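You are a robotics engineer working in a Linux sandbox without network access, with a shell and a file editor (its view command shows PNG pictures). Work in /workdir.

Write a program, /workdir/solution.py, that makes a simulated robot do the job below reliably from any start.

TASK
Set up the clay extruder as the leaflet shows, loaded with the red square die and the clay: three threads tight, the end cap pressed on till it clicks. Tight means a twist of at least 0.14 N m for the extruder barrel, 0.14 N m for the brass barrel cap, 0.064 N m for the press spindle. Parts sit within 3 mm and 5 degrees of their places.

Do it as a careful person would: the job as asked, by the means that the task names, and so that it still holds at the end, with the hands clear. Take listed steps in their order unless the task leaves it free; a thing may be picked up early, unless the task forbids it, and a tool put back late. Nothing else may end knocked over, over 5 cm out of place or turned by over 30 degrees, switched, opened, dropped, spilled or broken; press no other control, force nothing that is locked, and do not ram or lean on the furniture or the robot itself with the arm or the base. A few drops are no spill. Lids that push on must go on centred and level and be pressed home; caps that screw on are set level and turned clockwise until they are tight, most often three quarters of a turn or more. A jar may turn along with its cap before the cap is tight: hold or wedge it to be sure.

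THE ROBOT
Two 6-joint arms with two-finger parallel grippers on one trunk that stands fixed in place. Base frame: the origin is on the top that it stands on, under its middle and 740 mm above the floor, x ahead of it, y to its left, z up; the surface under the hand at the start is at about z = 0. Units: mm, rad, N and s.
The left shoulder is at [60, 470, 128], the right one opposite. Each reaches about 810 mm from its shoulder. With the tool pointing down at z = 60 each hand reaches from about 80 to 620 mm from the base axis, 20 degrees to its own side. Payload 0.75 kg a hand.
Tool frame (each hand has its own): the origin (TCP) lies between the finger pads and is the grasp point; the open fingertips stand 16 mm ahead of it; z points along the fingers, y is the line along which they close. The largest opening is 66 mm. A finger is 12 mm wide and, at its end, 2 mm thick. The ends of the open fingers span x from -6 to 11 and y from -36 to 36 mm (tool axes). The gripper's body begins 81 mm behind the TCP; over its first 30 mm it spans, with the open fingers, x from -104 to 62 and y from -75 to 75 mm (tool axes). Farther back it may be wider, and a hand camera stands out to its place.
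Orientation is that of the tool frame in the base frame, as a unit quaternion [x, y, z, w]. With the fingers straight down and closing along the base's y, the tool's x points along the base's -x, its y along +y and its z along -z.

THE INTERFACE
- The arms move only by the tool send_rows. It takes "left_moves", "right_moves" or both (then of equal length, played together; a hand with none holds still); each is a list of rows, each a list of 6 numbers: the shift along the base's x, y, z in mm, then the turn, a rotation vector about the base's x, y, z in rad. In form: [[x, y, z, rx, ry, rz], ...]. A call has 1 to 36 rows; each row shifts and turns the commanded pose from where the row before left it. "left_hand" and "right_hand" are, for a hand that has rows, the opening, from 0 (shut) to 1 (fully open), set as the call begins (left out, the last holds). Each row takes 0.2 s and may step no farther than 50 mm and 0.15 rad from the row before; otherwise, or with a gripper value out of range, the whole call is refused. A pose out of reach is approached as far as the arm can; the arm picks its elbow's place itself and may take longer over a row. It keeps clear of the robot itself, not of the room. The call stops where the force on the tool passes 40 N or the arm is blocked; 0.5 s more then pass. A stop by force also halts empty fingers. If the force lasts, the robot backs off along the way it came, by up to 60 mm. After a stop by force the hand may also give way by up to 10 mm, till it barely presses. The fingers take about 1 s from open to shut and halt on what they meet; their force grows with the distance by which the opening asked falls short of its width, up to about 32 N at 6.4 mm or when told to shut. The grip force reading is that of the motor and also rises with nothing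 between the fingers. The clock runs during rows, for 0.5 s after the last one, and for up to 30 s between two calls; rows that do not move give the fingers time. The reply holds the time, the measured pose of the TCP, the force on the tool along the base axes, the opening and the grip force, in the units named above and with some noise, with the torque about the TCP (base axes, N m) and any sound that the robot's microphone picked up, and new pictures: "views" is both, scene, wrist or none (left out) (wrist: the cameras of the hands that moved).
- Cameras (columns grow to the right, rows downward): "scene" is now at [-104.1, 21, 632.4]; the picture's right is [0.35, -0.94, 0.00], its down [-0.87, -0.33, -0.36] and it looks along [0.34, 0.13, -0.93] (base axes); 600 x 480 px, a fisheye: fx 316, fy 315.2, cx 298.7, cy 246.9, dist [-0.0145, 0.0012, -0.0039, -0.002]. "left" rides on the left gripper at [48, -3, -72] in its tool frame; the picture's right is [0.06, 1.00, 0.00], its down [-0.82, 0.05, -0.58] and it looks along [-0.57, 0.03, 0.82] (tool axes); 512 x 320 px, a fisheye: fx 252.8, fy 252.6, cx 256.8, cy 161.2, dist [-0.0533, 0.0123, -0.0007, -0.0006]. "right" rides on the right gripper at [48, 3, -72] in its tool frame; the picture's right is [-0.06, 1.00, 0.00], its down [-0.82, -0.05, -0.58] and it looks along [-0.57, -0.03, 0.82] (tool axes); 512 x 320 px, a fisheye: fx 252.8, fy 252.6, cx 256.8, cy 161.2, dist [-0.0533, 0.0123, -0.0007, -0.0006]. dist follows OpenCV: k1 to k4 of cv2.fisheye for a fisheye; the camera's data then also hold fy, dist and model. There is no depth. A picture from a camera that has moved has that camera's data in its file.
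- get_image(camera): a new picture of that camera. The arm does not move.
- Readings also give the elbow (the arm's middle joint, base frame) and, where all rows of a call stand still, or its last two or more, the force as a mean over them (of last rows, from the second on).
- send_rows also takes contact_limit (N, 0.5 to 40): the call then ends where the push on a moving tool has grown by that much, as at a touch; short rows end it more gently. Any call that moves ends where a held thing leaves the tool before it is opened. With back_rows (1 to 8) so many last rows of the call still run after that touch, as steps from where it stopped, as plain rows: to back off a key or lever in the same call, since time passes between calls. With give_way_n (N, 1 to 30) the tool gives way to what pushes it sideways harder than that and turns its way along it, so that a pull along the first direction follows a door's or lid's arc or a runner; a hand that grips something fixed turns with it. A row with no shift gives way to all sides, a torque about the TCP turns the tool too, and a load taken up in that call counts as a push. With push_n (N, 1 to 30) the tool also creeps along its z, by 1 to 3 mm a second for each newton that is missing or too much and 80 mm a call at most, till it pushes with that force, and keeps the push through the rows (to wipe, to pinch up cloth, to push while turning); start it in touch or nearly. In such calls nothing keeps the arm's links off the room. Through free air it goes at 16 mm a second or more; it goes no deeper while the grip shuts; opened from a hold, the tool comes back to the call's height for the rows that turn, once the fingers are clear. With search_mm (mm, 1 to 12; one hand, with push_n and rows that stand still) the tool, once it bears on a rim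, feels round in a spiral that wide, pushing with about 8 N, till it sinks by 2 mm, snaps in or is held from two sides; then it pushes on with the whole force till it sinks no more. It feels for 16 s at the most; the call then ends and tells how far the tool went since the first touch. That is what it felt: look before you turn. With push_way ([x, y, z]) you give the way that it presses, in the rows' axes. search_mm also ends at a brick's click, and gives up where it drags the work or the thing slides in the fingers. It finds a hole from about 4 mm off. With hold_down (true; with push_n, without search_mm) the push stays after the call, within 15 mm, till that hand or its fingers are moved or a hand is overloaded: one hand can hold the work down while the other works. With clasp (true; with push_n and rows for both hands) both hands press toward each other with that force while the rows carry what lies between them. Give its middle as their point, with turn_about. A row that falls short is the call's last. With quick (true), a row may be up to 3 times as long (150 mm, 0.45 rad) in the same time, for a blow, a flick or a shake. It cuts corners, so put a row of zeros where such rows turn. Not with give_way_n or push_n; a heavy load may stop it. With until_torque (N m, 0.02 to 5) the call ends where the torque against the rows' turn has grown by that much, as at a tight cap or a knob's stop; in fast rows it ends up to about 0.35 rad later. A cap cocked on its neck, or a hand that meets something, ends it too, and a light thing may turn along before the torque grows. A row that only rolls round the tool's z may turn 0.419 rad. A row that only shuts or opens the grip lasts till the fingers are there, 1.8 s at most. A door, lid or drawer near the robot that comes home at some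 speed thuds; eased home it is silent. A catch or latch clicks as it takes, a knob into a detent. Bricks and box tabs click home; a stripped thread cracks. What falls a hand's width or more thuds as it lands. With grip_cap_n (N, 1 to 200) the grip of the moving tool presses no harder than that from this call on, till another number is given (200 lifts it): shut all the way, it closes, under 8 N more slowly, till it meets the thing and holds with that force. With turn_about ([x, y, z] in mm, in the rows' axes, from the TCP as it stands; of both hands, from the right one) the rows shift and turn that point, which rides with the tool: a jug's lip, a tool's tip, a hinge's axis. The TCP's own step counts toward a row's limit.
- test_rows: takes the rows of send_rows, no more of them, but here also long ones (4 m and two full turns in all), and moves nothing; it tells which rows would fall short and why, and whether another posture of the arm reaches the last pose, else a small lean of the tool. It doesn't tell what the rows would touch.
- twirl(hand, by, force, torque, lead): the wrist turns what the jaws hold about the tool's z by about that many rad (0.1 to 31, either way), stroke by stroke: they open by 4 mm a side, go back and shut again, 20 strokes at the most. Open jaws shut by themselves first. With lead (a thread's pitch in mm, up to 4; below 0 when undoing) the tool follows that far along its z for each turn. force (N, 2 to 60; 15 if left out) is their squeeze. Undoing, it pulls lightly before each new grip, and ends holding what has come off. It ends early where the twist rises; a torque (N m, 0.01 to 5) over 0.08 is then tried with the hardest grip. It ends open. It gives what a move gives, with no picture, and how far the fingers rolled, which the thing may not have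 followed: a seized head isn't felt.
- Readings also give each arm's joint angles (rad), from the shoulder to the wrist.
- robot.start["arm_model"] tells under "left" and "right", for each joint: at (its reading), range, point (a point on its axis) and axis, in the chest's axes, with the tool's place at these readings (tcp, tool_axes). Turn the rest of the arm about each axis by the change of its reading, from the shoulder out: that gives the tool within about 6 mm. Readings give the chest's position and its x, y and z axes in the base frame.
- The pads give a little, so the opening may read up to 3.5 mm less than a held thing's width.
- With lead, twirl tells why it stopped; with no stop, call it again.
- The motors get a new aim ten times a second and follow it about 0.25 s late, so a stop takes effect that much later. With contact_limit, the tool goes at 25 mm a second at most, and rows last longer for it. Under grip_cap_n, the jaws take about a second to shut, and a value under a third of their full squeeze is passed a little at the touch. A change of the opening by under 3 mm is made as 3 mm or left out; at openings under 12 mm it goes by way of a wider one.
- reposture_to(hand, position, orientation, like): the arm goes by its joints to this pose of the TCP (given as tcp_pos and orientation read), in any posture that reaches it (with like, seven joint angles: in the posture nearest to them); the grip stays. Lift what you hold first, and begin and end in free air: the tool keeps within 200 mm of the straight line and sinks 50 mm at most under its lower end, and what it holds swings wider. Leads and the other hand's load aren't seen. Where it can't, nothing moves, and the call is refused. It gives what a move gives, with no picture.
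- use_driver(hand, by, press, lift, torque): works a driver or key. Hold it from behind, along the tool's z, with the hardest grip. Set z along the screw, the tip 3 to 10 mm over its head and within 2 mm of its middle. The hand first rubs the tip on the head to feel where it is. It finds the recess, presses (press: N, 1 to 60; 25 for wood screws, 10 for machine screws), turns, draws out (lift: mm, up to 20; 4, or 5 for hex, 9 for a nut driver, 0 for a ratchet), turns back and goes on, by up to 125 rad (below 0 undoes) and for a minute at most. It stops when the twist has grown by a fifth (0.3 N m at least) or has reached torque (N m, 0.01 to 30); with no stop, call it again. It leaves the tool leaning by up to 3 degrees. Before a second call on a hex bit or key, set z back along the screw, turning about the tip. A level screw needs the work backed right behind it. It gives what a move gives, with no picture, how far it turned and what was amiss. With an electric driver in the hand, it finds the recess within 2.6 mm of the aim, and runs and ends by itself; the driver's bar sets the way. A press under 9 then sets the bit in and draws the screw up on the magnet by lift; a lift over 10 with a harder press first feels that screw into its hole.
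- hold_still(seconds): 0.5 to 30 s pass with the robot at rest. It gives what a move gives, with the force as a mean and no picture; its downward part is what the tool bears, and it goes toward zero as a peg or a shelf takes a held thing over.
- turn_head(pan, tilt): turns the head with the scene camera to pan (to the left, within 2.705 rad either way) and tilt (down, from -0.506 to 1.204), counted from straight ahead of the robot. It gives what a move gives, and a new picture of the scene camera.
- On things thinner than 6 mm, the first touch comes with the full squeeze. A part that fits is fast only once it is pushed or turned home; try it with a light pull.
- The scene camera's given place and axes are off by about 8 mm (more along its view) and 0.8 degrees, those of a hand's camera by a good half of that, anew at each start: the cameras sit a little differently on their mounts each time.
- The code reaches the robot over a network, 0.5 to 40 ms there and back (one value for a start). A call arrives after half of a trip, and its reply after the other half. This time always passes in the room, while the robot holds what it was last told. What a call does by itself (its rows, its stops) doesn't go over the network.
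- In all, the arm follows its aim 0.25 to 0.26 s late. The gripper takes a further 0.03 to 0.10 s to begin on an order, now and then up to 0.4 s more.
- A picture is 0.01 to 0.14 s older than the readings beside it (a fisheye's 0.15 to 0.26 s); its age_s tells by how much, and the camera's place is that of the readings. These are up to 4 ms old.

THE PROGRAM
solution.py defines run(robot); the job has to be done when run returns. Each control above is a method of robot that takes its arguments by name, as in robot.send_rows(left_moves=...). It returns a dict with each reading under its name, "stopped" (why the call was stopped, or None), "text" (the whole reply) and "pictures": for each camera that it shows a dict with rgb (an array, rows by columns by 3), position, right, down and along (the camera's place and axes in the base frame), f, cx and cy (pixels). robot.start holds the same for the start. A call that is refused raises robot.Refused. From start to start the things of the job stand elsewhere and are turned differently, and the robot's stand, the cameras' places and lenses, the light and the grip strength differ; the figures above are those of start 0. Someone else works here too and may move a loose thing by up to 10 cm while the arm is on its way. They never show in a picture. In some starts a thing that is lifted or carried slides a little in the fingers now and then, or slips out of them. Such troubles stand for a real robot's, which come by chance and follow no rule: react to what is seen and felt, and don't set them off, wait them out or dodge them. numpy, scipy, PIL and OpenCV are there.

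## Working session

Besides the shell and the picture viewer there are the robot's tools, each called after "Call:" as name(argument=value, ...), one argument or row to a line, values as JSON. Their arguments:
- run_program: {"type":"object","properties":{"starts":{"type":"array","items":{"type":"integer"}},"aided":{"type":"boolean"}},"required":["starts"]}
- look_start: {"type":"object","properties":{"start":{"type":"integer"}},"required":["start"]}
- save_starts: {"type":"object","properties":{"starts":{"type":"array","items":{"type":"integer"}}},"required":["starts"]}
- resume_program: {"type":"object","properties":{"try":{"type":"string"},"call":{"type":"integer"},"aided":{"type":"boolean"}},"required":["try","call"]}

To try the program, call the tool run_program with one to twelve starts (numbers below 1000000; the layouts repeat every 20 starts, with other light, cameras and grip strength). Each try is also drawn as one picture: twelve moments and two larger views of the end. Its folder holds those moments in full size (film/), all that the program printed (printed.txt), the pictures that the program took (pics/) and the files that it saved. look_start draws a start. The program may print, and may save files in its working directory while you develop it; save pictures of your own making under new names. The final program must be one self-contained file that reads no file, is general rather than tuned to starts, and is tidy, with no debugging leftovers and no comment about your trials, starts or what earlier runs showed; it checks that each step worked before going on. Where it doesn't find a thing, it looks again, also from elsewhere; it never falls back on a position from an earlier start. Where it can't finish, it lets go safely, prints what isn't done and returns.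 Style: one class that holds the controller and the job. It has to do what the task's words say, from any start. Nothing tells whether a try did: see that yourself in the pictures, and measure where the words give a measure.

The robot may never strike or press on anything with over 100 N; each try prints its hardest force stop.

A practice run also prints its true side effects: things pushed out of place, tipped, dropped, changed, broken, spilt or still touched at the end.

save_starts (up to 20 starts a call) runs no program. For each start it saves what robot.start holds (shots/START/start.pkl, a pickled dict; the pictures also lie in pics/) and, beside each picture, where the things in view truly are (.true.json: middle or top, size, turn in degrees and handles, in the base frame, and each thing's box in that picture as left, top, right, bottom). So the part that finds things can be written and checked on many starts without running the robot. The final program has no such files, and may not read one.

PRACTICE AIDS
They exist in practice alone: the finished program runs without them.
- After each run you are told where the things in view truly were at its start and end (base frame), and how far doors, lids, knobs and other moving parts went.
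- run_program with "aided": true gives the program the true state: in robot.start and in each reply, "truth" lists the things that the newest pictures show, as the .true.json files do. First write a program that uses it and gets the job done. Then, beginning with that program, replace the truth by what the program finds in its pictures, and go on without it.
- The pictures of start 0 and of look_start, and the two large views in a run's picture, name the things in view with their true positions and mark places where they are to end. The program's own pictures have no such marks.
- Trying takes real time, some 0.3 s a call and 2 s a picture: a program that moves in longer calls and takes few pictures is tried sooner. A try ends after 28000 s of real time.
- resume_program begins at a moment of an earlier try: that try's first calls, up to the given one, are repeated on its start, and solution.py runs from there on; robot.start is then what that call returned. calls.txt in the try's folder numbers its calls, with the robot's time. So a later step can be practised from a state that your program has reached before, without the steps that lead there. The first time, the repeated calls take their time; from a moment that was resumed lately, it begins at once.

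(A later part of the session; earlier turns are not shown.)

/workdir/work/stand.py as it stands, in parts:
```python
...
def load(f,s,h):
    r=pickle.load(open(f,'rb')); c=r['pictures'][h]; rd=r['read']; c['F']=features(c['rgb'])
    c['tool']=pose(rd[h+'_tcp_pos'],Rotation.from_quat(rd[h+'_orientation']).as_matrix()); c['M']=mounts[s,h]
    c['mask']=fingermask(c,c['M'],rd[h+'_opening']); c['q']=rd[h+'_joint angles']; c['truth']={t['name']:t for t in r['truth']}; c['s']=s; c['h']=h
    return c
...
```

```bash
cd /workdir; cat work/fing.py; echo ------; cat work/fing2.py; echo ------; cat work/stand.py; echo ------; cat work/lib0.py; echo -----; cat solution.py
```

```text
import sys,pickle; sys.path.insert(0,'work')
from core import *
np.set_printoptions(precision=2,suppress=True,linewidth=200)
def mount(h):
    s=1 if h=='left' else -1
    al=np.array([-.573,.035*s,.819]); al/=np.linalg.norm(al); ri=np.array([.06*s,.998,0]); ri-=al*(ri@al); ri/=np.linalg.norm(ri)
    return pose([48,-3*s,-71],np.stack([ri,np.cross(al,ri),al],1))
if __name__=='__main__':
    r=pickle.load(open('runs/005_start0/fing_right0.pkl','rb')); c=r['pictures']['right']
    M=mount('right')
    L=[(495,83),(510,145),(380,680),(215,413),(445,203),(92,592),(191,671),(190,287),(95,422),(215,605),(90,272)]
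    Rr=[(1005,50),(1000,118),(1165,680),(1295,380),(1058,167),(1436,583),(1337,670),(1320,237),(1420,386),(1335,572),(1435,208)]
    def res(x):
        T=inv(M@twist(x[:6])); out=[x[:3]/2.5,x[3:6]/.005]
        for i,(l,r) in enumerate(zip(L,Rr)):
            p=x[6+3*i:9+3*i]
            for sg,q in ((-1,l),(1,r)):
                out.append((project(c,apply(T,p*[1,sg,1]))-(np.array(q)/3-.33+[0,90]))*(.05 if i in(2,9,10) else 1))
            out.append([(p[1]-33)/(2 if i<10 else 20)])
        return np.concatenate(out)
    s=least_squares(res,np.r_[np.zeros(6),np.tile([0,33,-10],len(L))])
    print(s.x[:6],s.cost); print(s.x[6:].reshape(-1,3))
    for k in range(4):
        r=pickle.load(open(f'runs/005_start0/fing_right{k}.pkl','rb')); print(r['read']['right_opening'],r['read']['left_opening'],r['read']['right_finger_force'])
------
import sys,pickle; sys.path.insert(0,'work')
from core import *
from fing import mount
from scipy.sparse import lil_matrix
np.set_printoptions(precision=2,suppress=True,linewidth=200)
cams=[]
for s in range(20):
    for h in ('left','right'):
        v=[(pickle.load(open(f'shots/{s}/start.pkl','rb'))['pictures'][h],66.1)]
        if s in (0,4,6,8,13,19):
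            for k in range(3):
                r=pickle.load(open(f'runs/005_start{s}/fing_{h}{k}.pkl','rb')); v.append((r['pictures'][h],r['read'][h+'_opening']))
        for c,o in v: c['F']=features(c['rgb'])
        cams.append((h,v,s))
def sc(p): p=np.array(p); return (p-[49.7,0,-71])*1.09+[48,0,-71]-[0,33,0]
pts=np.array([sc(p) for p in [(14.22,30.26,8.01),(5.23,30.44,8.24),(-10.75,33,-55.1),(31.6,35.73,-49.84),(10.21,30.57,-11.68),(18.15,33.63,-47.87),(25.77,33.87,-55.89)]])
pts[3]=[48,0,-71]+(pts[3]+[0,33,0]-[48,0,-71])*1.3-[0,33,0]
segs=[(0,1,.15,.85,6),(1,2,.03,.9,30),(0,3,.03,.75,24),(4,5,.6,.97,10),(5,6,.1,.85,8)]
def samples(pts,o):
    P=np.vstack([pts[a]+np.linspace(t0,t1,n)[:,None]*(pts[b]-pts[a]) for a,b,t0,t1,n in segs])+[0,o/2,0]
    T=np.vstack([np.tile((pts[b]-pts[a])/np.linalg.norm(pts[b]-pts[a]),(n,1)) for a,b,t0,t1,n in segs])
    return np.vstack([P,P*[1,-1,1]]),np.vstack([T,T*[1,-1,1]])
X=np.zeros((len(cams),6)); p0=pts.copy()
# coarse
for i,(h,v,s) in enumerate(cams):
    c,o=v[0]; P,Tn=samples(pts,o); best=None
    G=cv2.GaussianBlur(np.minimum(c['F'][...,0],np.log(110)),(0,0),1)
    g=np.stack(np.meshgrid(*[np.arange(-8,8.1,1)]*3),-1).reshape(-1,3)
    T=inv(mount(h)); uv,n,_=normals(c,T,P,Tn)
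    U=project(c,apply(T,P[None]-g[:,None]@mount(h)[:3,:3].T)).astype(np.float32)
    n=n.astype(np.float32)
    d=cv2.remap(G,U+2*n,None,cv2.INTER_LINEAR)-cv2.remap(G,U-2*n,None,cv2.INTER_LINEAR)
    X[i,:3]=g[np.minimum(abs(d),.4).sum(1).argmax()]
for reach in (6,4,3,2):
    obs=[]
    for i,(h,v,s) in enumerate(cams):
        for c,o in v:
            P,Tn=samples(pts,o); uv,n,_=normals(c,inv(mount(h)@twist(X[i])),P,Tn); off,st=measure(c['F'],uv,n,reach)
            obs.append((i,c,o,uv+off[:,None]*n,n,(st>.04)*inside(c,uv)))
    def res(x):
        p=x[:21].reshape(-1,3); Xc=x[21:].reshape(-1,6); out=[]
        for i,c,o,q,n,w in obs:
            out.append(w*((project(c,apply(inv(mount(cams[i][0])@twist(Xc[i])),samples(p,o)[0]))-q)*n).sum(1))
        return np.concatenate(out+[(Xc/[2.5,2.5,2.5,.005,.005,.005]).ravel()*.5,(p-p0).ravel()/10])
    x=np.r_[pts.ravel(),X.ravel()]
    for it in range(3):
        r=res(x); J=np.zeros((len(r),len(x)))
        for k in range(21):
            e=np.zeros(len(x)); e[k]=1e-4; J[:,k]=(res(x+e)-r)/1e-4
        own=np.concatenate([np.full(len(o[3]),o[0]) for o in obs]+[np.repeat(np.arange(len(cams)),6),np.full(21,-1)])
        for k in range(6):
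            e=np.zeros(len(x)); e[21+k::6]=1e-5; d=(res(x+e)-r)/1e-5
            m=own>=0; J[np.where(m)[0],21+6*own[m]+k]=d[m]
        w=1/(1+(r/.6)**2); w[-21-6*len(cams):]=1
        x-=np.linalg.solve(J.T@(J*w[:,None]),J.T@(w*r))
    pts=x[:21].reshape(-1,3); X=x[21:].reshape(-1,6)
    r=res(x)[:-21-6*len(cams)]; print(reach,np.median(abs(r[r!=0])),np.mean(abs(r)>1))
print(pts); print('mean',X.mean(0)*[1,1,1,57,57,57],'std',X.std(0)*[1,1,1,57,57,57])
print('L',X[0::2].mean(0)*[1,1,1,57,57,57],'R',X[1::2].mean(0)*[1,1,1,57,57,57])
for i,(h,v,s) in enumerate(cams):
    if len(v)>1: print(s,h,X[i]*[1,1,1,57,57,57])
pickle.dump({(s,h):mount(h)@twist(X[i]) for i,(h,v,s) in enumerate(cams)},open('work/mounts.pkl','wb'))
------
import sys,pickle,os; sys.path.insert(0,'work')
from core import *
from fing import mount
np.set_printoptions(precision=2,suppress=True,linewidth=200)
names='x0 x1 hy hp rr z0 z1 ni no zn bx0 bx1 by br bh wx0 wx1 wi wo'.split()
d0=np.array([-112,60,62,8,42,44,58,18.5,22.5,66,-99,47,49.5,6,12,-30,30,28,36.])
def stand(d):
    x0,x1,hy,hp,rr,z0,z1,ni,no,zn,bx0,bx1,by,br,bh,wx0,wx1,wi,wo=d
    return [box(x0,x1,-hy,hy,0,hp),tube(rr,z0,z1,12),tube(no,z1,zn,ni)]+[tube(br,hp,bh,0,x,y) for x in(bx0,bx1) for y in(by,-by)]+[box(wx0,wx1,wi,wo,hp,z0),box(wx0,wx1,-wo,-wi,hp,z0)]
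mounts=pickle.load(open('work/mounts.pkl','rb'))
def load(f,s,h):
    r=pickle.load(open(f,'rb')); c=r['pictures'][h]; rd=r['read']; c['F']=features(c['rgb'])
    c['tool']=pose(rd[h+'_tcp_pos'],Rotation.from_quat(rd[h+'_orientation']).as_matrix()); c['M']=mounts[s,h]
    c['mask']=fingermask(c,c['M'],rd[h+'_opening']); c['q']=rd[h+'_joint angles']; c['truth']={t['name']:t for t in r['truth']}; c['s']=s; c['h']=h
    return c
if __name__=='__main__':
    V=[];ims=[]
    for s in (0,4,6,8,13,19):
        for h in ('left','right'):
            for k in range(12):
                f=f'runs/005_start{s}/st_{h}{k}.pkl'
                if not os.path.exists(f): continue
                c=load(f,s,h); rd=pickle.load(open(f'shots/{s}/pics/../start.pkl','rb'))
                import json
                S=[np.array(t['centre'])+[100,-200,-9] for t in json.load(open(f'shots/{s}/pics/000_scene.true.json'))['things'] if t['name']=='round die'][0]
                c['S']=S; c['k']=k
                T=inv(c['tool']@c['M'])@pose(S)
                g=np.stack(np.meshgrid(np.arange(-40,41,2.5),np.arange(-40,41,2.5),np.arange(-15,16,7.5)),-1).reshape(-1,3)
                sc=search(c,T,stand(d0),g,2.); x=np.r_[g[sc.argmax()],0,0,0]
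                T,x,q,H=refine(c,T,stand(d0),[20,20,20,.1,.1,.1],(10,8,6,4,3),x)
                c['T']=T; c['qual']=q; V.append(c)
                if s==0 and h=='right' and k in (0,3,6,8): ims.append(draw(c,T,stand(d0),3)[:700,300:1200]); print(x,q)
    cv2.imwrite('work/a.png',np.vstack([np.hstack(ims[:2]),np.hstack(ims[2:])]))
    print(np.round([c['qual'] for c in V],2))
    for c in V: del c['F']
    pickle.dump(V,open('work/V.pkl','wb'))
------
import numpy as np, cv2, pickle
from scipy.spatial.transform import Rotation as Rot
DOWN=np.array([[-1,0,0],[0,1,0],[0,0,-1.]])
def Rz(a): return Rot.from_euler('z',a,degrees=True).as_matrix()
def Ry(a): return Rot.from_euler('y',a,degrees=True).as_matrix()
def Rx(a): return Rot.from_euler('x',a,degrees=True).as_matrix()
class B:
    def __init__(s,robot):
        s.r=robot; s.last=robot.start; s.n=0
        s.cmd={h:s.pose(h) for h in ('left','right')}
    def pose(s,h):
        return np.array(s.last[h+'_tcp_pos']),Rot.from_quat(s.last[h+'_orientation']).as_matrix()
    def move(s,h,p,R,step=30,**k):
        p0,R0=s.cmd[h]
        p=np.array(p,float)
        W=p-200*R[:,2]-np.array([60,470 if h=='left' else -470,128])
        if np.linalg.norm(W)>602: print('too far',h,p); return None
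        d=np.array(p)-p0; rv=Rot.from_matrix(R@R0.T).as_rotvec()
        n=int(max(1,np.ceil(np.linalg.norm(d)/step),np.ceil(np.linalg.norm(rv)/.12)))
        rows=[list(map(float,np.r_[d,rv]/n))]*n+[[0]*6]*2
        s.last=s.r.send_rows(**{h+'_moves':rows},**k)
        s.cmd[h]=(p,R)
        pp,RR=s.pose(h)
        print('move',h,np.round(p),'err',np.round(pp-p,1),np.round(np.degrees(Rot.from_matrix(RR@R.T).as_rotvec()),1),s.last['stopped'],s.last[h+'_joint angles'],s.last.get(h+'_mean force'))
        return s.last
    def snap(s,c,name):
        r=s.r.get_image(camera=c); p=r['pictures'][c]
        r['read']={k:v for k,v in s.last.items() if k!='pictures'}
        cv2.imwrite(name+'.png',p['rgb'][:,:,::-1]); pickle.dump(r,open(name+'.pkl','wb'))
        return p
-----
import numpy as np, cv2, pickle
from scipy.spatial.transform import Rotation as Rot
DOWN=np.array([[-1,0,0],[0,1,0],[0,0,-1.]])
def Rz(a): return Rot.from_euler('z',a,degrees=True).as_matrix()
def Ry(a): return Rot.from_euler('y',a,degrees=True).as_matrix()
def Rx(a): return Rot.from_euler('x',a,degrees=True).as_matrix()
class B:
    def __init__(s,robot):
        s.r=robot; s.last=robot.start; s.n=0
        s.cmd={h:s.pose(h) for h in ('left','right')}
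    def pose(s,h):
        return np.array(s.last[h+'_tcp_pos']),Rot.from_quat(s.last[h+'_orientation']).as_matrix()
    def move(s,h,p,R,step=30,**k):
        p0,R0=s.cmd[h]
        p=np.array(p,float)
        W=p-200*R[:,2]-np.array([60,470 if h=='left' else -470,128])
        if np.linalg.norm(W)>602: print('too far',h,p); return None
        d=np.array(p)-p0; rv=Rot.from_matrix(R@R0.T).as_rotvec()
        n=int(max(1,np.ceil(np.linalg.norm(d)/step),np.ceil(np.linalg.norm(rv)/.12)))
        rows=[list(map(float,np.r_[d,rv]/n))]*n+[[0]*6]*2
        s.last=s.r.send_rows(**{h+'_moves':rows},**k)
        s.cmd[h]=(p,R)
        pp,RR=s.pose(h)
        print('move',h,np.round(p),'err',np.round(pp-p,1),np.round(np.degrees(Rot.from_matrix(RR@R.T).as_rotvec()),1),s.last['stopped'],s.last[h+'_joint angles'],s.last.get(h+'_mean force'))
        return s.last
    def snap(s,c,name):
        r=s.r.get_image(camera=c); p=r['pictures'][c]
        r['read']={k:v for k,v in s.last.items() if k!='pictures'}
        cv2.imwrite(name+'.png',p['rgb'][:,:,::-1]); pickle.dump(r,open(name+'.pkl','wb'))
        return p
def run(robot):
    b=B(robot)
    import os; print(os.path.exists('/workdir/work/core.py'),os.getcwd())
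    b.move('right',[250,-150,200],DOWN)
    b.move('left',[250,130,170],Rz(-90)@Ry(-55)@DOWN); b.snap('left','g0')
    b.move('right',[250,-150,200],Rz(90)@DOWN); b.snap('left','g1')
    b.snap('scene','g2')
```

```bash
cd /workdir; cat work/kin.py; echo -----; cat work/kin2.py; echo -----; cat work/ba2.py; echo; cat work/lf.py; ls runs runs/004_start0; python3 -c "
import pickle
s=pickle.load(open('shots/0/start.pkl','rb'))
print(s.keys()); print(s['arm_model']); print({k:v for k,v in s['pictures']['left'].items() if k!='rgb'})
"
```

```text
import sys,pickle,os; sys.path.insert(0,'work')
from core import *
np.set_printoptions(precision=2,suppress=True,linewidth=200)
def fk(m,q,full=False):
    T=pose([0,0,128.1]); J=[]
    for p,a,d in zip(m['point'],m['axis'],np.array(q)-m['at']):
        p=np.array(p);a=np.array(a); a=a/(np.linalg.norm(a)+1e-12); J.append((apply(T,p),T[:3,:3]@a))
        R=rot(a*d); T=T@pose(p-R@p,R)
    U,_,Vt=np.linalg.svd(np.array(m['tool_axes']).T)
    T=T@pose(m['tcp'],U@Vt)
    return (T,J) if full else T
if __name__=='__main__':
    V,D,pos=pickle.load(open('work/V3.pkl','rb'))
    for c in V:
        if 'close' in c or c['s'] not in (0,6): continue
        m=pickle.load(open(f'shots/{c["s"]}/start.pkl','rb'))['arm_model'][c['h']]
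        F=fk(m,c['q']); tr=inv(c['W'])@inv(c['M']); rd=c['tool']
        print(c['s'],c['h'][0],c['k'],'fk-rd',F[:3,3]-rd[:3,3],np.degrees(rotvec(F[:3,:3]@rd[:3,:3].T)),'true-rd',tr[:3,3]-rd[:3,3],np.degrees(rotvec(tr[:3,:3]@rd[:3,:3].T)))
-----
import sys,pickle,os; sys.path.insert(0,'work')
from kin import *
def jac(m,q):
    T,J=fk(m,q,True); return T,np.array([np.r_[np.cross(a,T[:3,3]-p),a] for p,a in J]).T,J
def ik(m,T,q):
    q=np.array(q,float)
    for _ in range(4):
        F,J,_=jac(m,q); q+=np.linalg.lstsq(J,np.r_[T[:3,3]-F[:3,3],rotvec(T[:3,:3]@F[:3,:3].T)],rcond=None)[0]
    return q
def tau(m,q):
    T,J=fk(m,q,True); sh,el,wr=J[1][0],J[3][0],J[5][0]
    ms=[(1,.8,(sh+el)/2),(3,.7,(el+wr)/2),(5,.9,wr+80*T[:3,2])]
    return np.array([sum(a@np.cross(r-p,[0,0,-9.81e-3*k]) for j0,k,r in ms if j0>=j or j==4 and j0==5) for j,(p,a) in enumerate(J)])
if __name__=='__main__':
    V,D,pos=pickle.load(open('work/V3.pkl','rb')); V=[c for c in V if 'close' not in c]
    keys=sorted({(c['s'],c['h']) for c in V}); Ms={k:pickle.load(open(f'shots/{k[0]}/start.pkl','rb'))['arm_model'][k[1]] for k in keys}
    for c in V:
        m=Ms[c['s'],c['h']]; c['qq']=ik(m,c['tool'],c['q']); c['tau']=tau(m,c['qq']); c['F0'],c['J'],_=jac(m,c['qq'])
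    print(V[0]['tau'])
    JJ=[0,1,3,4,5,6]
    for mode in (0,1,2):
        def res(x,raw=False):
            out=[]; C=np.zeros(7); C[[1,3,4,5]]=x[:4]*(mode>0); G=twist(x[4:10]*(mode>0)); Y=x[10:].reshape(len(keys),-1)
            for c in V:
                y=Y[keys.index((c['s'],c['h']))]; dq=np.zeros(7); dq[JJ]=y[:6]; dq+=C*c['tau']
                T=fk(Ms[c['s'],c['h']],c['qq']+dq)@G@c['M']@twist(y[6:12]*(mode>1)); tr=inv(c['W']); S=np.r_[c['S'][:2],40]
                out.append(np.r_[apply(inv(T),S)-apply(inv(tr),S),np.degrees(rotvec(T[:3,:3]@tr[:3,:3].T))*2])
            if raw: return np.array(out)
            return np.r_[np.ravel(out),(Y/([.05]*6+[1]*3+[.004]*3)).ravel()*.3,x[:10]*1e-3]
        from scipy.sparse import lil_matrix
        n=10+12*len(keys); sp=lil_matrix((6*len(V)+12*len(keys)+10,n)); sp[:,:10]=1
        for i,c in enumerate(V): k=keys.index((c['s'],c['h'])); sp[6*i:6*i+6,10+12*k:22+12*k]=1
        for k in range(12*len(keys)): sp[6*len(V)+k,10+k]=1
        from scipy.optimize._numdiff import approx_derivative
        x=np.zeros(n)
        for it in range(3):
            J=approx_derivative(res,x,method='2-point',abs_step=1e-5,sparsity=sp).toarray(); x-=np.linalg.lstsq(J,res(x),rcond=None)[0]
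        print('mode',mode,'rms',np.sqrt((res(x,True)**2).mean(0)),'C deg/Nm',np.degrees(x[:4]),'G',x[4:7],np.degrees(x[7:10]))
        if mode==2:
          for k,y in zip(keys,x[10:].reshape(len(keys),-1)): print(k,np.degrees(y[:6]),y[6:9],np.degrees(y[9:]))
-----
import sys,pickle,os; sys.path.insert(0,'work')
from ba import *
V,D,pos=pickle.load(open('work/V2.pkl','rb'))
for c in V: c['F']=features(c['rgb']); c['W']=c['W']@pose([0,0,-2.1])
for k in D:
    for j,nm in enumerate(M[k][1].split()):
        if nm in 'hp z0 z1 zn bh zs h h2 hf z2 z3 z4'.split(): D[k][j]+=2.1
D['end cap']=np.array([10,13.5,8.5,15.]); D['stand'][-1]=59
def wheel(d):
    return [prism(ngon(4,d[0],0),0,d[1]),prism(ngon(4,d[0],np.pi/4),0,d[1]),prism(ngon(8,d[2],np.pi/8),0,d[1])]
ims=[]
for n,h,k in (('barrel','left','extruder barrel'),('die','left','square die'),('cap','left','brass barrel cap'),('piston','left','piston'),('spindle','right','press spindle'),('wheel','right','hand wheel'),('endcap','right','end cap')):
    for i in range(3):
        c=load(f'runs/004_start0/{n}{i}.pkl',0,h); c['S']=np.array([350,-20,0.]); t=c['truth'][k]
        O=pose([*t['centre'][:2],0],rot([0,0,np.radians(t['yaw'])])); T=inv(c['tool']@c['M'])@O
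        sol=M[k][0](D[k])+(M['spindle block'][0](D['spindle block']) if n=='spindle' else [])
        g=np.stack(np.meshgrid(np.arange(-24,25,1.5),np.arange(-24,25,1.5),np.arange(-16,17,4)),-1).reshape(-1,3)
        x=np.r_[g[search(c,T,sol,g,1.5).argmax()],0,0,0]
        T,x,q,H=refine(c,T,sol,[20,20,20,.1,.1,.001],(5,4,3,2),x); c['W']=T@inv(O); c['close']=k; V.append(c)
fixed={('square die',1):18,('round die',1):18,('brass barrel cap',3):36,('extruder barrel',3):88,('spindle block',1):32,('hand wheel',1):14,('piston',3):32,('press spindle',7):95,('end cap',3):15}
pos=ba(V,list(M),D,fixed,(3,2,2,2))
for c in V:
    if 'close' in c and c is not None:
        k=c['close']; t=c['truth'][k]; O=pose([*pos[0,k][0],0],rot([0,0,np.radians(t['yaw'])])); T=c['W']@O
        im=draw(c,T,M[k][0](D[k]),4); u,v=(project(c,apply(T,[0,0,t['centre'][2]]))*4).astype(int)
        im=cv2.copyMakeBorder(im,300,300,300,300,0); ims.append(im[v+50:v+550,u+80:u+520])
cv2.imwrite('work/a.png',np.vstack([np.hstack([ims[3*j+i] for j in (0,2,3,4)]) for i in (0,1,2)]))
for c in V: del c['F']
pickle.dump((V,D,pos),open('work/V3.pkl','wb'))

import sys,pickle,os,json; sys.path.insert(0,'work')
from ba import *
V,D,pos=pickle.load(open('work/V3.pkl','rb'))
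ims=[]
for s in (0,6,8,19):
    r=pickle.load(open(f'runs/005_start{s}/scene.pkl','rb')); c=r['pictures']['scene']; c['F']=features(c['rgb']); T={t['name']:t for t in r['truth']}
    S=pose(np.array(T['round die']['centre'])+[100,-200,-9]); C=inv(campose(c)); sol=M['stand'][0](D['stand'])
    gg=np.stack(np.meshgrid(np.arange(-40,41,2.),np.arange(-40,41,2.),[0]),-1).reshape(-1,3); sh=gg[search(c,C@S,sol,gg,1.).argmax()]
    X,x,q,H=refine(c,C@S,sol,[20,20,20,.015,.015,.02],(3,2,2),np.r_[sh,0,0,0]); C=X@inv(S)
    t=json.load(open('work/truth.json'))[str(s)]['leaflet']; O=pose([*t['centre'][:2],0],rot([0,0,np.radians(t['yaw']+90)]))
    m=(c['F'][...,0]>np.median(c['F'][200:300,200:400,0])+.25).astype(np.uint8); n,lab,st,_=cv2.connectedComponentsWithStats(m); k=1+st[1:,4].argmax()
    cnt=max(cv2.findContours((lab==k).astype(np.uint8),cv2.RETR_EXTERNAL,cv2.CHAIN_APPROX_NONE)[0],key=len); q=cv2.approxPolyDP(cv2.convexHull(cnt),15,True)[:,0].astype(float)
    E=inv(C@O); d=rays(c,q)@E[:3,:3].T; 
    print(s,[np.round(E[:3,3]+dd*(((0 if v>q[:,1].mean() else 265)-E[2,3])/dd[2])) for dd,(u,v) in zip(d,q)])
def g(n): 
    im=cv2.imread(f'runs/004_start0/{n}.png'); return cv2.resize((255*(im/255.)**0.8).astype(np.uint8)[20:300,106:406],None,fx=2,fy=2,interpolation=cv2.INTER_CUBIC)
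# tray & wheel ortho
for n,h,k,z,span in (('tray0','left','catch tray',18,160),('wheel0','right','hand wheel',14,80),('wheel1','right','hand wheel',14,80)):
    c=load(f'runs/004_start0/{n}.pkl',0,h); t=c['truth'][k]; O=pose([*t['centre'][:2],0],rot([0,0,np.radians(t['yaw'])])); T=inv(c['tool']@c['M'])@O
    sol=[box(-25,25,-65,65,0,18)] if 'tray' in n else M[k][0](D[k])
    gg=np.stack(np.meshgrid(np.arange(-24,25,1.5),np.arange(-24,25,1.5),np.arange(-16,17,4)),-1).reshape(-1,3)
    if 'tray' in n: T,x,q,H=refine(c,T,sol,[20,20,20,.1,.1,.1],(5,4,3,2),np.r_[gg[search(c,T,sol,gg,1.5).argmax()],0,0,0])
    else: T=[v for v in V if v.get('close')==k][int(n[-1])]['W']@O
    u,v=np.meshgrid(*[np.linspace(-span/2,span/2,560)]*2); U=project(c,apply(T,np.dstack([u,-v,0*u+z]))).astype(np.float32)
    ims.append(cv2.remap(c['rgb'][:,:,::-1].copy(),U,None,cv2.INTER_CUBIC))
cv2.imwrite('work/a.png',np.vstack([np.hstack(ims),np.hstack([g('tray1'),g('tray2'),g('stand1')])]))
runs:
002_start0
003_start12
004_start0
005_start0
005_start13
005_start19
005_start4
005_start6
005_start8
006_start6
006_start8
009_start4

runs/004_start0:
barrel0.pkl
barrel0.png
barrel1.pkl
barrel1.png
barrel2.pkl
barrel2.png
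calls.txt
cap0.pkl
cap0.png
cap1.pkl
cap1.png
cap2.pkl
cap2.png
die0.pkl
die0.png
die1.pkl
die1.png
die2.pkl
die2.png
endcap0.pkl
endcap0.png
endcap1.pkl
endcap1.png
endcap2.pkl
endcap2.png
film
film.png
pics
piston0.pkl
piston0.png
piston1.pkl
piston1.png
piston2.pkl
piston2.png
printed.txt
scene.pkl
scene.png
solution.py
spindle0.pkl
spindle0.png
spindle1.pkl
spindle1.png
spindle2.pkl
spindle2.png
stand1.pkl
stand1.png
stand2.pkl
stand2.png
tray0.pkl
tray0.png
tray1.pkl
tray1.png
tray2.pkl
tray2.png
wheel0.pkl
wheel0.png
wheel1.pkl
wheel1.png
wheel2.pkl
wheel2.png
dict_keys(['stopped', 'text', 't', 'left_tcp_pos', 'left_orientation', 'left_ft_force', 'left_wrist_torque', 'left_opening', 'left_finger_force', 'left_joint angles', 'left_elbow', 'right_tcp_pos', 'right_orientation', 'right_ft_force', 'right_wrist_torque', 'right_opening', 'right_finger_force', 'right_joint angles', 'right_elbow', 'chest position', 'chest axes', 'head pan, tilt', 'pictures', 'arm_model'])
{'left': {'at': [0.87703, 0.11764, 0.0, 1.39015, -0.00087, 1.64916, 0.87301], 'range': [[-3.05433, 3.05433], [-1.81514, 1.22173], [0.0, 0.0], [0.03491, 3.10669], [-3.05433, 3.05433], [-1.8326, 2.19911], [-3.05433, 3.05433]], 'point': [[60.0, 470.0, -48.0], [60.0, 470.0, 0.0], [60.0, 470.0, 0.0], [120.3, 397.5, 291.0], [248.0, 244.0, 303.6], [311.8, 167.3, 309.9], [310.8, 168.5, 205.1]], 'axis': [[0.0, 0.0, -1.0], [0.7689, 0.6394, 0.0], [0.0, 0.0, 0.0], [0.7689, 0.6394, 0.0], [-0.6381, 0.7673, -0.063], [0.7688, 0.6394, 0.0008], [0.0092, -0.0123, 0.9999]], 'slides': [False, False, False, False, False, False, False], 'tcp': [310.0, 169.7, 110.1], 'tool_axes': [[-1.0, 0.0031, 0.0084], [0.0032, 0.9999, 0.0123], [-0.0084, 0.0123, -0.9999]]}, 'right': {'at': [0.88959, 0.1857, 0.0, 1.29818, -0.0007, 1.6722, 0.88366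], 'range': [[-3.05433, 3.05433], [-1.81514, 1.22173], [0.0, 0.0], [0.03491, 3.10669], [-3.05433, 3.05433], [-1.8326, 2.19911], [-3.05433, 3.05433]], 'point': [[60.0, -470.0, -48.0], [60.0, -470.0, 0.0], [60.0, -470.0, 0.0], [131.7, -381.5, 283.9], [257.2, -226.7, 301.2], [319.9, -149.3, 309.9], [319.0, -150.6, 205.2]], 'axis': [[0.0, 0.0, 1.0], [-0.7769, 0.6297, 0.0], [0.0, 0.0, 0.0], [-0.7769, 0.6297, 0.0], [0.6273, 0.7739, 0.0868], [-0.7768, 0.6297, -0.0006], [-0.0087, -0.0117, -0.9999]], 'slides': [False, False, False, False, False, False, False], 'tcp': [318.2, -151.7, 110.2], 'tool_axes': [[-1.0, -0.0052, 0.0079], [-0.0053, 0.9999, -0.0117], [-0.0079, -0.0117, -0.9999]]}}
{'position': array([262.5, 165.7, 308.7]), 'right': array([-0.0564,  0.9983,  0.0123]), 'down': array([0.8219, 0.0394, 0.5683]), 'along': array([ 0.5668,  0.0421, -0.8228]), 'f': 252.8, 'cx': 256.8, 'cy': 161.2, 'fy': 252.6, 'dist': array([-0.0533,  0.0123, -0.0007, -0.0006]), 'model': 'fisheye', 'age_s': 0.213}
```

View /workdir/start0/pics/000_scene.png

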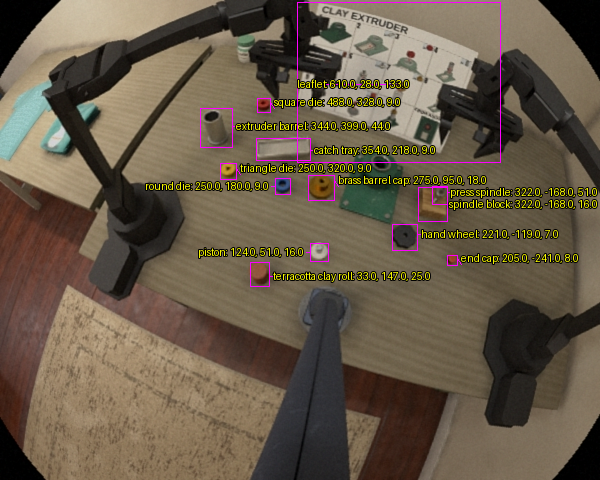

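View /workdir/runs/009_start4/g0.png

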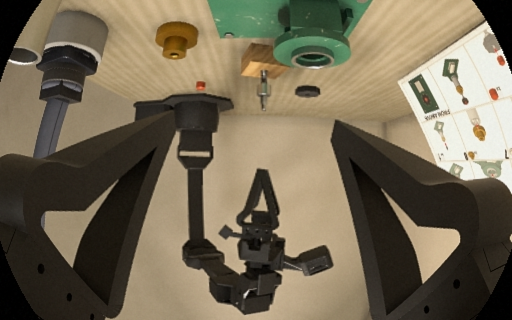

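View /workdir/runs/009_start4/g1.png

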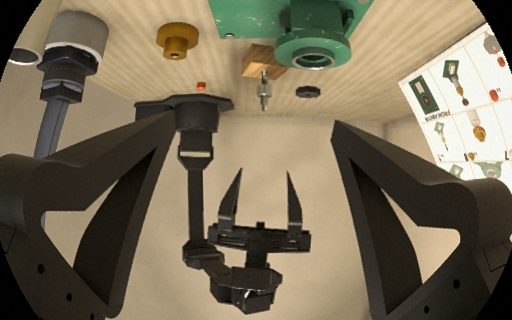

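```bash
cd /workdir; export OMP_NUM_THREADS=1 OPENBLAS_NUM_THREADS=1; sed -i 's/\[20:300,106:406\]/[20:300,116:396]/' work/lf.py; python3 work/lf.py >/dev/null; cat work/ba.py | head -40; cat runs/004_start0/calls.txt | head -5
```

```text
import sys,pickle,os; sys.path.insert(0,'work')
from core import *
from stand import load,mounts
np.set_printoptions(precision=2,suppress=True,linewidth=200)
def stand(d):
    x0,x1,hy,hp,rr,z0,z1,ni,no,zn,bx0,bx1,by,br,bh,wx0,wx1,wi,wo,rh,zs=d
    return [box(x0,x1,-hy,hy,0,hp),tube(rr,z0,z1,ni),tube(ni,z0,zs,rh),tube(no,z1,zn,ni)]+[prism(ngon(6,br,np.pi/6,x,y),hp,bh) for x in(bx0,bx1) for y in(by,-by)]+[box(wx0,wx1,wi,wo,hp,z0),box(wx0,wx1,-wo,-wi,hp,z0)]
M={'stand':(stand,'x0 x1 hy hp rr z0 z1 ni no zn bx0 bx1 by br bh wx0 wx1 wi wo rh zs',[-112,58,62,8,42,46,58,18.5,22.5,66,-99,46,49.5,6.5,12,-28,28,28,36,13,54]),
 'square die':(lambda d:[tube(d[0],0,d[1])],'r h',[18,18]),
 'round die':(lambda d:[tube(d[0],0,d[1])],'r h',[18,18]),
 'terracotta clay roll':(lambda d:[tube(d[0],0,d[1])],'r h',[17.5,49]),
 'end cap':(lambda d:[tube(d[0],0,d[1]),tube(d[2],d[1],d[3])],'r h r2 h2',[10,13.5,8.5,15]),
 'piston':(lambda d:[tube(d[0],0,d[1]),tube(d[2],d[1],d[3])],'r h r2 h2',[18,10,7,32]),
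 'brass barrel cap':(lambda d:[tube(d[0],0,d[1]),tube(d[2],d[1],d[3],d[4])],'r h r2 h2 ri',[29,16,15,36,6]),
 'extruder barrel':(lambda d:[tube(d[0],0,d[1],d[4]),tube(d[2],d[1],d[3],d[4])],'rf hf r h ri',[28,8,24,88,20]),
 'press spindle':(lambda d:[tube(d[0],32,d[1]),tube(d[2],d[1],d[3]),prism(ngon(6,d[4],0),d[3],d[5]),tube(d[6],d[5],d[7])],'rs z1 rc z2 rh z3 rp z4',[5,56,11,71,6,85,3.5,95]),
 'spindle block':(lambda d:[box(-d[0],d[0],-d[0],d[0],0,d[1])],'a h',[30,32]),
 'hand wheel':(lambda d:[prism(ngon(8,d[0],0),0,d[1])],'r h',[28.5,14]),
}
def ba(V,keys,D,fixed={},reaches=(4,3,2,2),free_xy=True):
    # per view pose c['W'] (world->cam); per (start,key) xy
    idx={};n=0
    for k in keys: idx[k]=n; n+=len(D[k])
    pos={}
    for c in V:
        for k in keys:
            if (c['s'],k) not in pos:
                t=c['truth'].get(k); p=np.array(t['centre'][:2]) if t else c['S'][:2]*1.
                pos[c['s'],k]=[p.copy(),p.copy(),np.radians(t['yaw']) if t else 0,n]; n+=2
    for reach in reaches:
        H=np.zeros((n,n)); g=np.zeros(n); back=[]; allr=[]
        for c in V:
            Js=[];rs=[];ws=[]
            TT={k:pose([*pos[c['s'],k][0],0],rot([0,0,pos[c['s'],k][2]])) for k in keys}
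            for k in keys:
                f=M[k][0]; T=c['W']@TT[k]; eye=inv(T)[:3,3]
                if np.linalg.norm(eye)>330: continue
                P,Tn,N,ok,uv,nn,L=visible(c,T,f(D[k]),2.)
                for k2 in keys:
                    if k2!=k and ok.any():
1 2.0 s send_rows
2 4.7 s send_rows
3 5.9 s send_rows
4 5.9 s get_image
5 8.1 s send_rows
```

View /workdir/work/a.png

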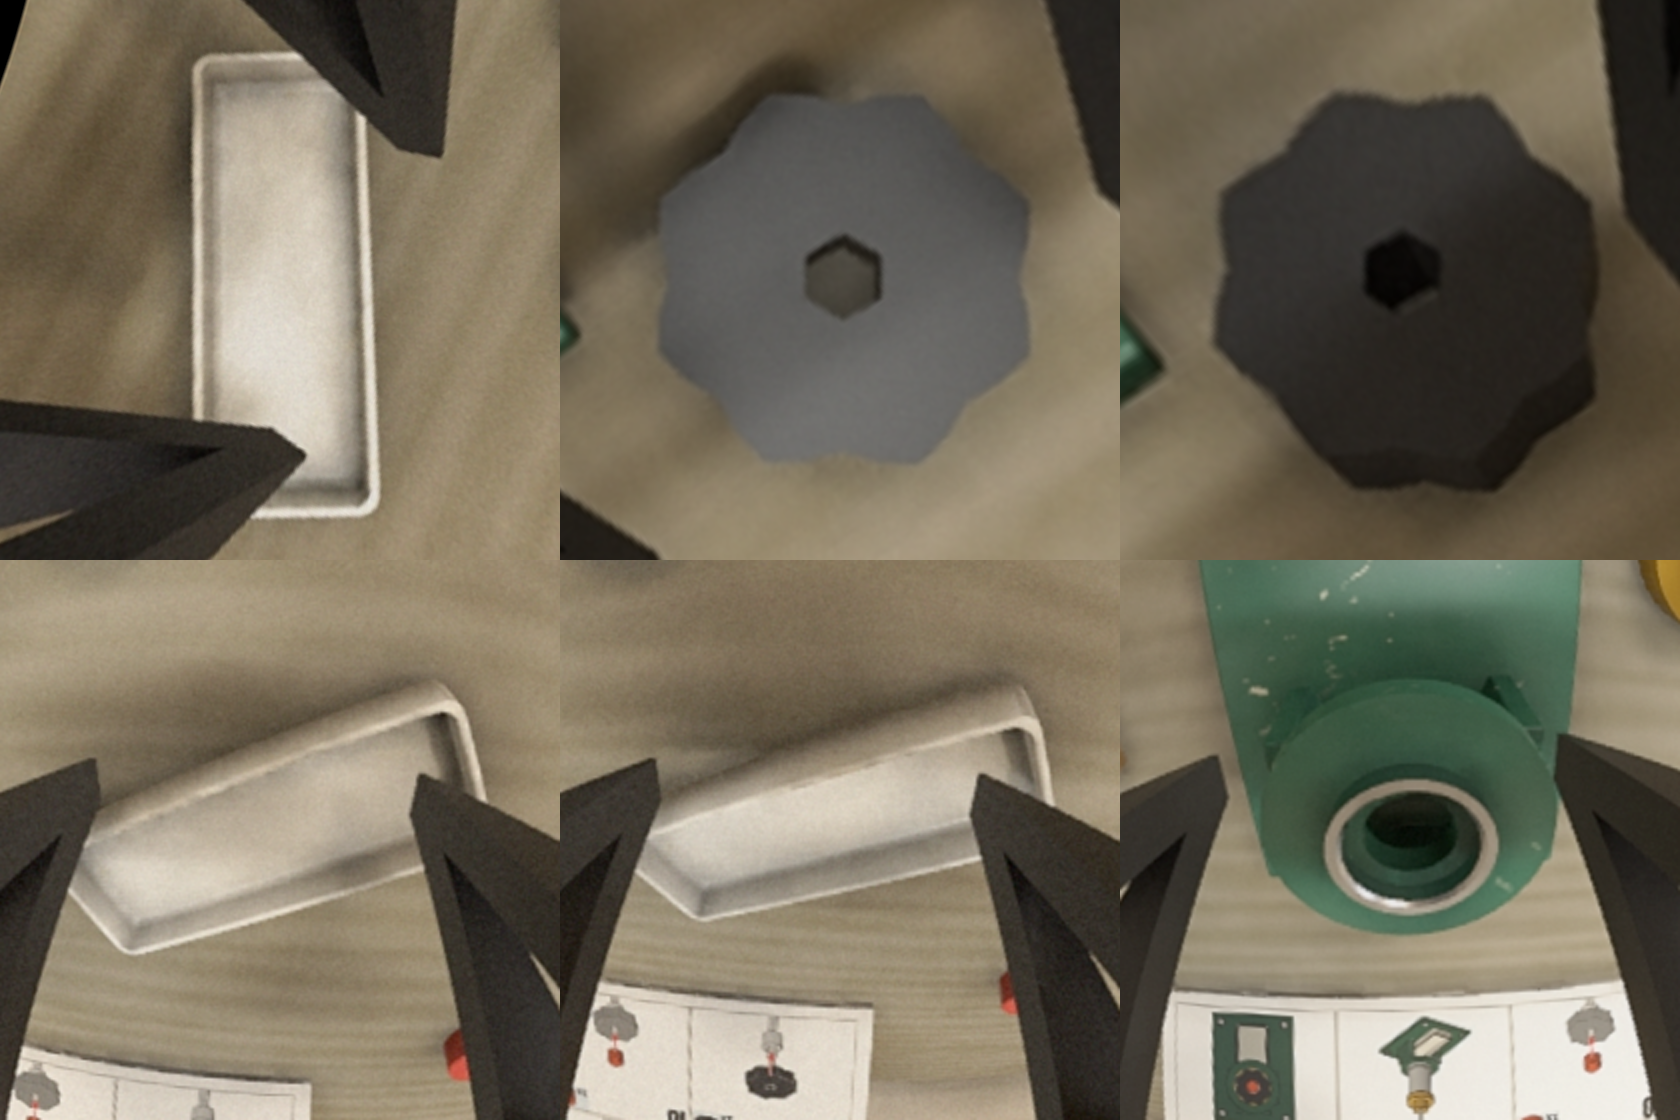

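```bash
cd /workdir; export OMP_NUM_THREADS=1 OPENBLAS_NUM_THREADS=1
python3 -c "
import json,pickle,numpy as np
T=json.load(open('work/truth.json'))
for s in range(20):
    t=T[str(s)]; st=pickle.load(open(f'shots/{s}/start.pkl','rb'))
    S=np.array(t['round die']['centre'][:2])+[100,-200]
    print(s,S,'leaf',t['leaflet']['centre'][:2],t['leaflet']['yaw'],st['chest position'],st['arm_model']['left']['point'][1],' '.join(f\"{k.split()[-1][:3]}{int(v['centre'][0])},{int(v['centre'][1])}\" for k,v in t.items() if k not in('leaflet','round die','triangle die','spindle block')))
print(T['0']['catch tray'],T['0']['hand wheel'])
"
```

```text
0 [350. -20.] leaf [610.0, 28.0] -93.0 [-0.1, 0.0, 128.1] [60.0, 470.0, 0.0] tra354,218 die488,328 rol33,147 pis124,51 whe221,-119 bar344,399 cap275,95 spi322,-168 cap205,-241
1 [350. -20.] leaf [626.0, 91.0] -91.0 [0.1, -0.1, 127.8] [60.0, 470.0, 0.0] tra144,117 die208,-134 rol415,202 pis442,136 whe483,-290 bar341,272 cap147,-333 spi445,-102 cap126,-131Traceback (most recent call last):
  File "<string>", line 7, in <module>
    print(s,S,'leaf',t['leaflet']['centre'][:2],t['leaflet']['yaw'],st['chest position'],st['arm_model']['left']['point'][1],' '.join(f"{k.split()[-1][:3]}{int(v['centre'][0])},{int(v['centre'][1])}" for k,v in t.items() if k not in('leaflet','round die','triangle die','spindle block')))
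                     ~^^^^^^^^^^^
KeyError: 'leaflet'
```

```bash
cd /workdir; python3 -c "
import cv2,pickle,numpy as np
ims=[pickle.load(open(f'runs/005_start{s}/scene.pkl','rb'))['pictures']['scene'] for s in (19,13)]
print(ims[0]['position'],ims[0]['along'])
cv2.imwrite('work/a.png',np.hstack([c['rgb'][:,:,::-1] for c in ims]))
"
```

```text
[-1.002e+02  1.000e-01  6.324e+02] [ 3.624e-01  5.000e-04 -9.320e-01]
```

View /workdir/work/a.png

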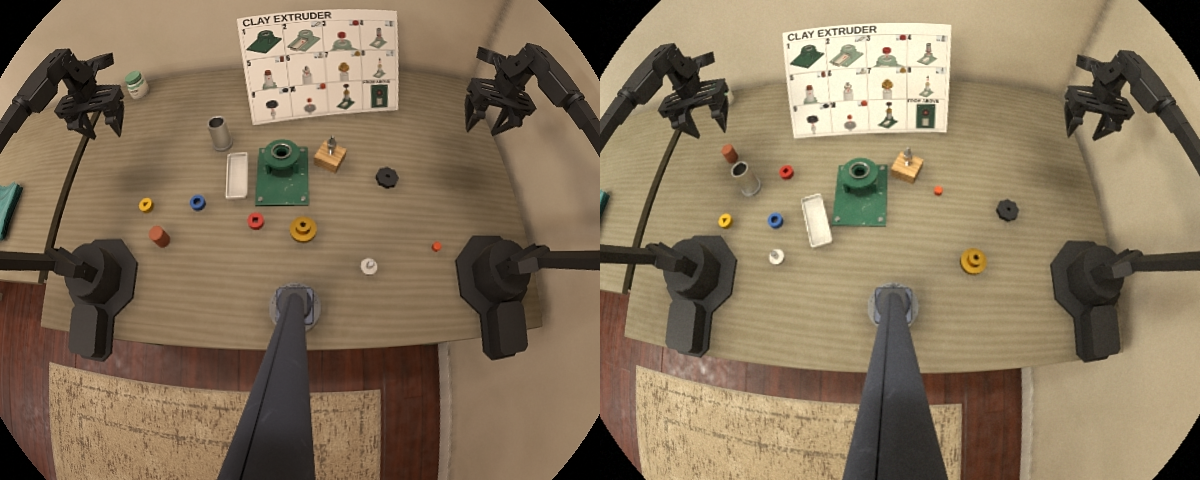

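```bash
cd /workdir; export OMP_NUM_THREADS=1 OPENBLAS_NUM_THREADS=1; python3 -c "
import json,pickle,numpy as np
T=json.load(open('work/truth.json'))
for s in range(20):
    t=T[str(s)]; st=pickle.load(open(f'shots/{s}/start.pkl','rb'))
    S=np.array(t['round die']['centre'][:2])+[100,-200]; l=t.get('leaflet')
    print(s,S,'leaf',l and (l['centre'][:2],l['yaw']),' '.join(f\"{k.split()[-1][:3]}{int(v['centre'][0])},{int(v['centre'][1])}\" for k,v in t.items() if k not in('leaflet','round die','triangle die','spindle block')))
print(T['0']['catch tray'],T['0']['hand wheel'])
"
```

```text
0 [350. -20.] leaf ([610.0, 28.0], -93.0) tra354,218 die488,328 rol33,147 pis124,51 whe221,-119 bar344,399 cap275,95 spi322,-168 cap205,-241
1 [350. -20.] leaf ([626.0, 91.0], -91.0) tra144,117 die208,-134 rol415,202 pis442,136 whe483,-290 bar341,272 cap147,-333 spi445,-102 cap126,-131
2 [350. -70.] leaf None tra206,-172 die271,28 rol454,225 pis68,-163 whe335,-472 bar322,112 cap343,-271 spi308,-178 cap482,-386 jar710,430
3 [350.  80.] leaf ([639.0, 129.0], -88.0) tra188,175 die391,212 rol454,61 pis169,-58 whe490,-275 bar454,408 cap141,-322 spi400,-35 cap436,-165
4 [300. -20.] leaf ([608.0, 5.0], -88.0) tra285,173 die377,194 rol459,300 pis407,96 whe350,-329 bar43,106 cap134,-65 spi250,-147 cap114,-291
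5 [350. -70.] leaf ([626.0, 39.0], -99.0) tra397,242 die171,-46 rol341,54 pis233,-316 whe274,-409 bar442,-84 cap156,-170 spi337,-193 cap456,47
6 [250. -20.] leaf ([554.0, 16.0], -92.0) tra339,213 die193,384 rol237,296 pis95,-214 whe198,-371 bar400,18 cap235,105 spi237,-160 cap230,-243
7 [350. -20.] leaf ([584.0, -104.0], -86.0) tra174,62 die402,356 rol397,125 pis186,-129 whe457,-395 bar314,100 cap59,-165 spi396,-166 cap288,-199
8 [250.  80.] leaf ([526.0, 95.0], -86.0) tra271,225 die112,350 rol34,114 pis107,203 whe117,-265 bar308,449 cap347,-136 spi231,-104 cap51,-104
9 [300.  30.] leaf ([577.0, -66.0], -93.0) tra359,196 die255,424 rol114,295 pis136,184 whe335,-240 bar405,-74 cap112,46 spi237,-155 cap232,-228
10 [350.  30.] leaf ([662.0, 25.0], -89.0) tra433,-43 die160,245 rol437,242 pis452,116 whe118,-123 bar298,159 cap415,-298 spi290,-155 cap167,-21
11 [250.  80.] leaf ([530.0, 61.0], -88.0) tra353,241 die-24,240 rol246,207 pis104,-8 whe253,-281 bar363,75 cap97,-231 spi302,-98 cap278,-12
12 [250.  80.] leaf ([503.0, 179.0], -88.0) tra198,175 die-26,134 rol368,217 pis335,-210 whe382,-100 bar73,98 cap40,-250 spi185,-84 cap191,-328
13 [300.  80.] leaf ([566.0, 76.0], -87.0) tra201,178 die338,277 rol403,461 pis110,263 whe239,-273 bar301,371 cap107,-174 spi345,-29 cap285,-104
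14 [350.  80.] leaf ([630.0, 66.0], -93.0) tra427,250 die310,288 rol88,303 pis132,144 whe278,-322 bar468,75 cap433,-257 spi400,-46 cap315,-9
15 [300.  30.] leaf ([560.0, 61.0], -91.0) tra378,391 die232,-94 rol268,257 pis382,109 whe253,-252 bar-24,122 cap278,150 spi372,-97 cap146,-39 jar660,530
16 [350. -20.] leaf ([644.0, -73.0], -88.0) tra132,-1 die498,105 rol320,211 pis339,-371 whe258,-234 bar443,241 cap158,-266 spi263,-125 cap206,47
17 [350.  80.] leaf ([600.0, 90.0], -88.0) tra328,171 die126,319 rol189,236 pis437,39 whe406,-325 bar448,362 cap163,-255 spi256,-25 cap422,-246
18 [350.  80.] leaf ([629.0, 69.0], -90.0) tra183,89 die150,237 rol446,230 pis136,-119 whe478,-119 bar407,352 cap291,-167 spi378,-64 cap254,-300
19 [350.  30.] leaf ([624.0, -77.0], -80.0) tra322,140 die198,87 rol158,308 pis90,-156 whe317,-225 bar434,191 cap177,-18 spi370,-87 cap135,-322
{'name': 'catch tray', 'centre': [354.0, 218.0, 9.0], 'size': [50.0, 130.0, 18.0], 'yaw': -155.0, 'tilt': 0, 'foot_top_z': [0.0, 18.0], 'box': [429, 34, 502, 116]} {'name': 'hand wheel', 'centre': [221.0, -119.0, 7.0], 'size': [58.0, 58.0, 14.0], 'yaw': -129.0, 'tilt': 0, 'foot_top_z': [0.0, 14.0], 'box': [235, -61, 290, -17]}
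```

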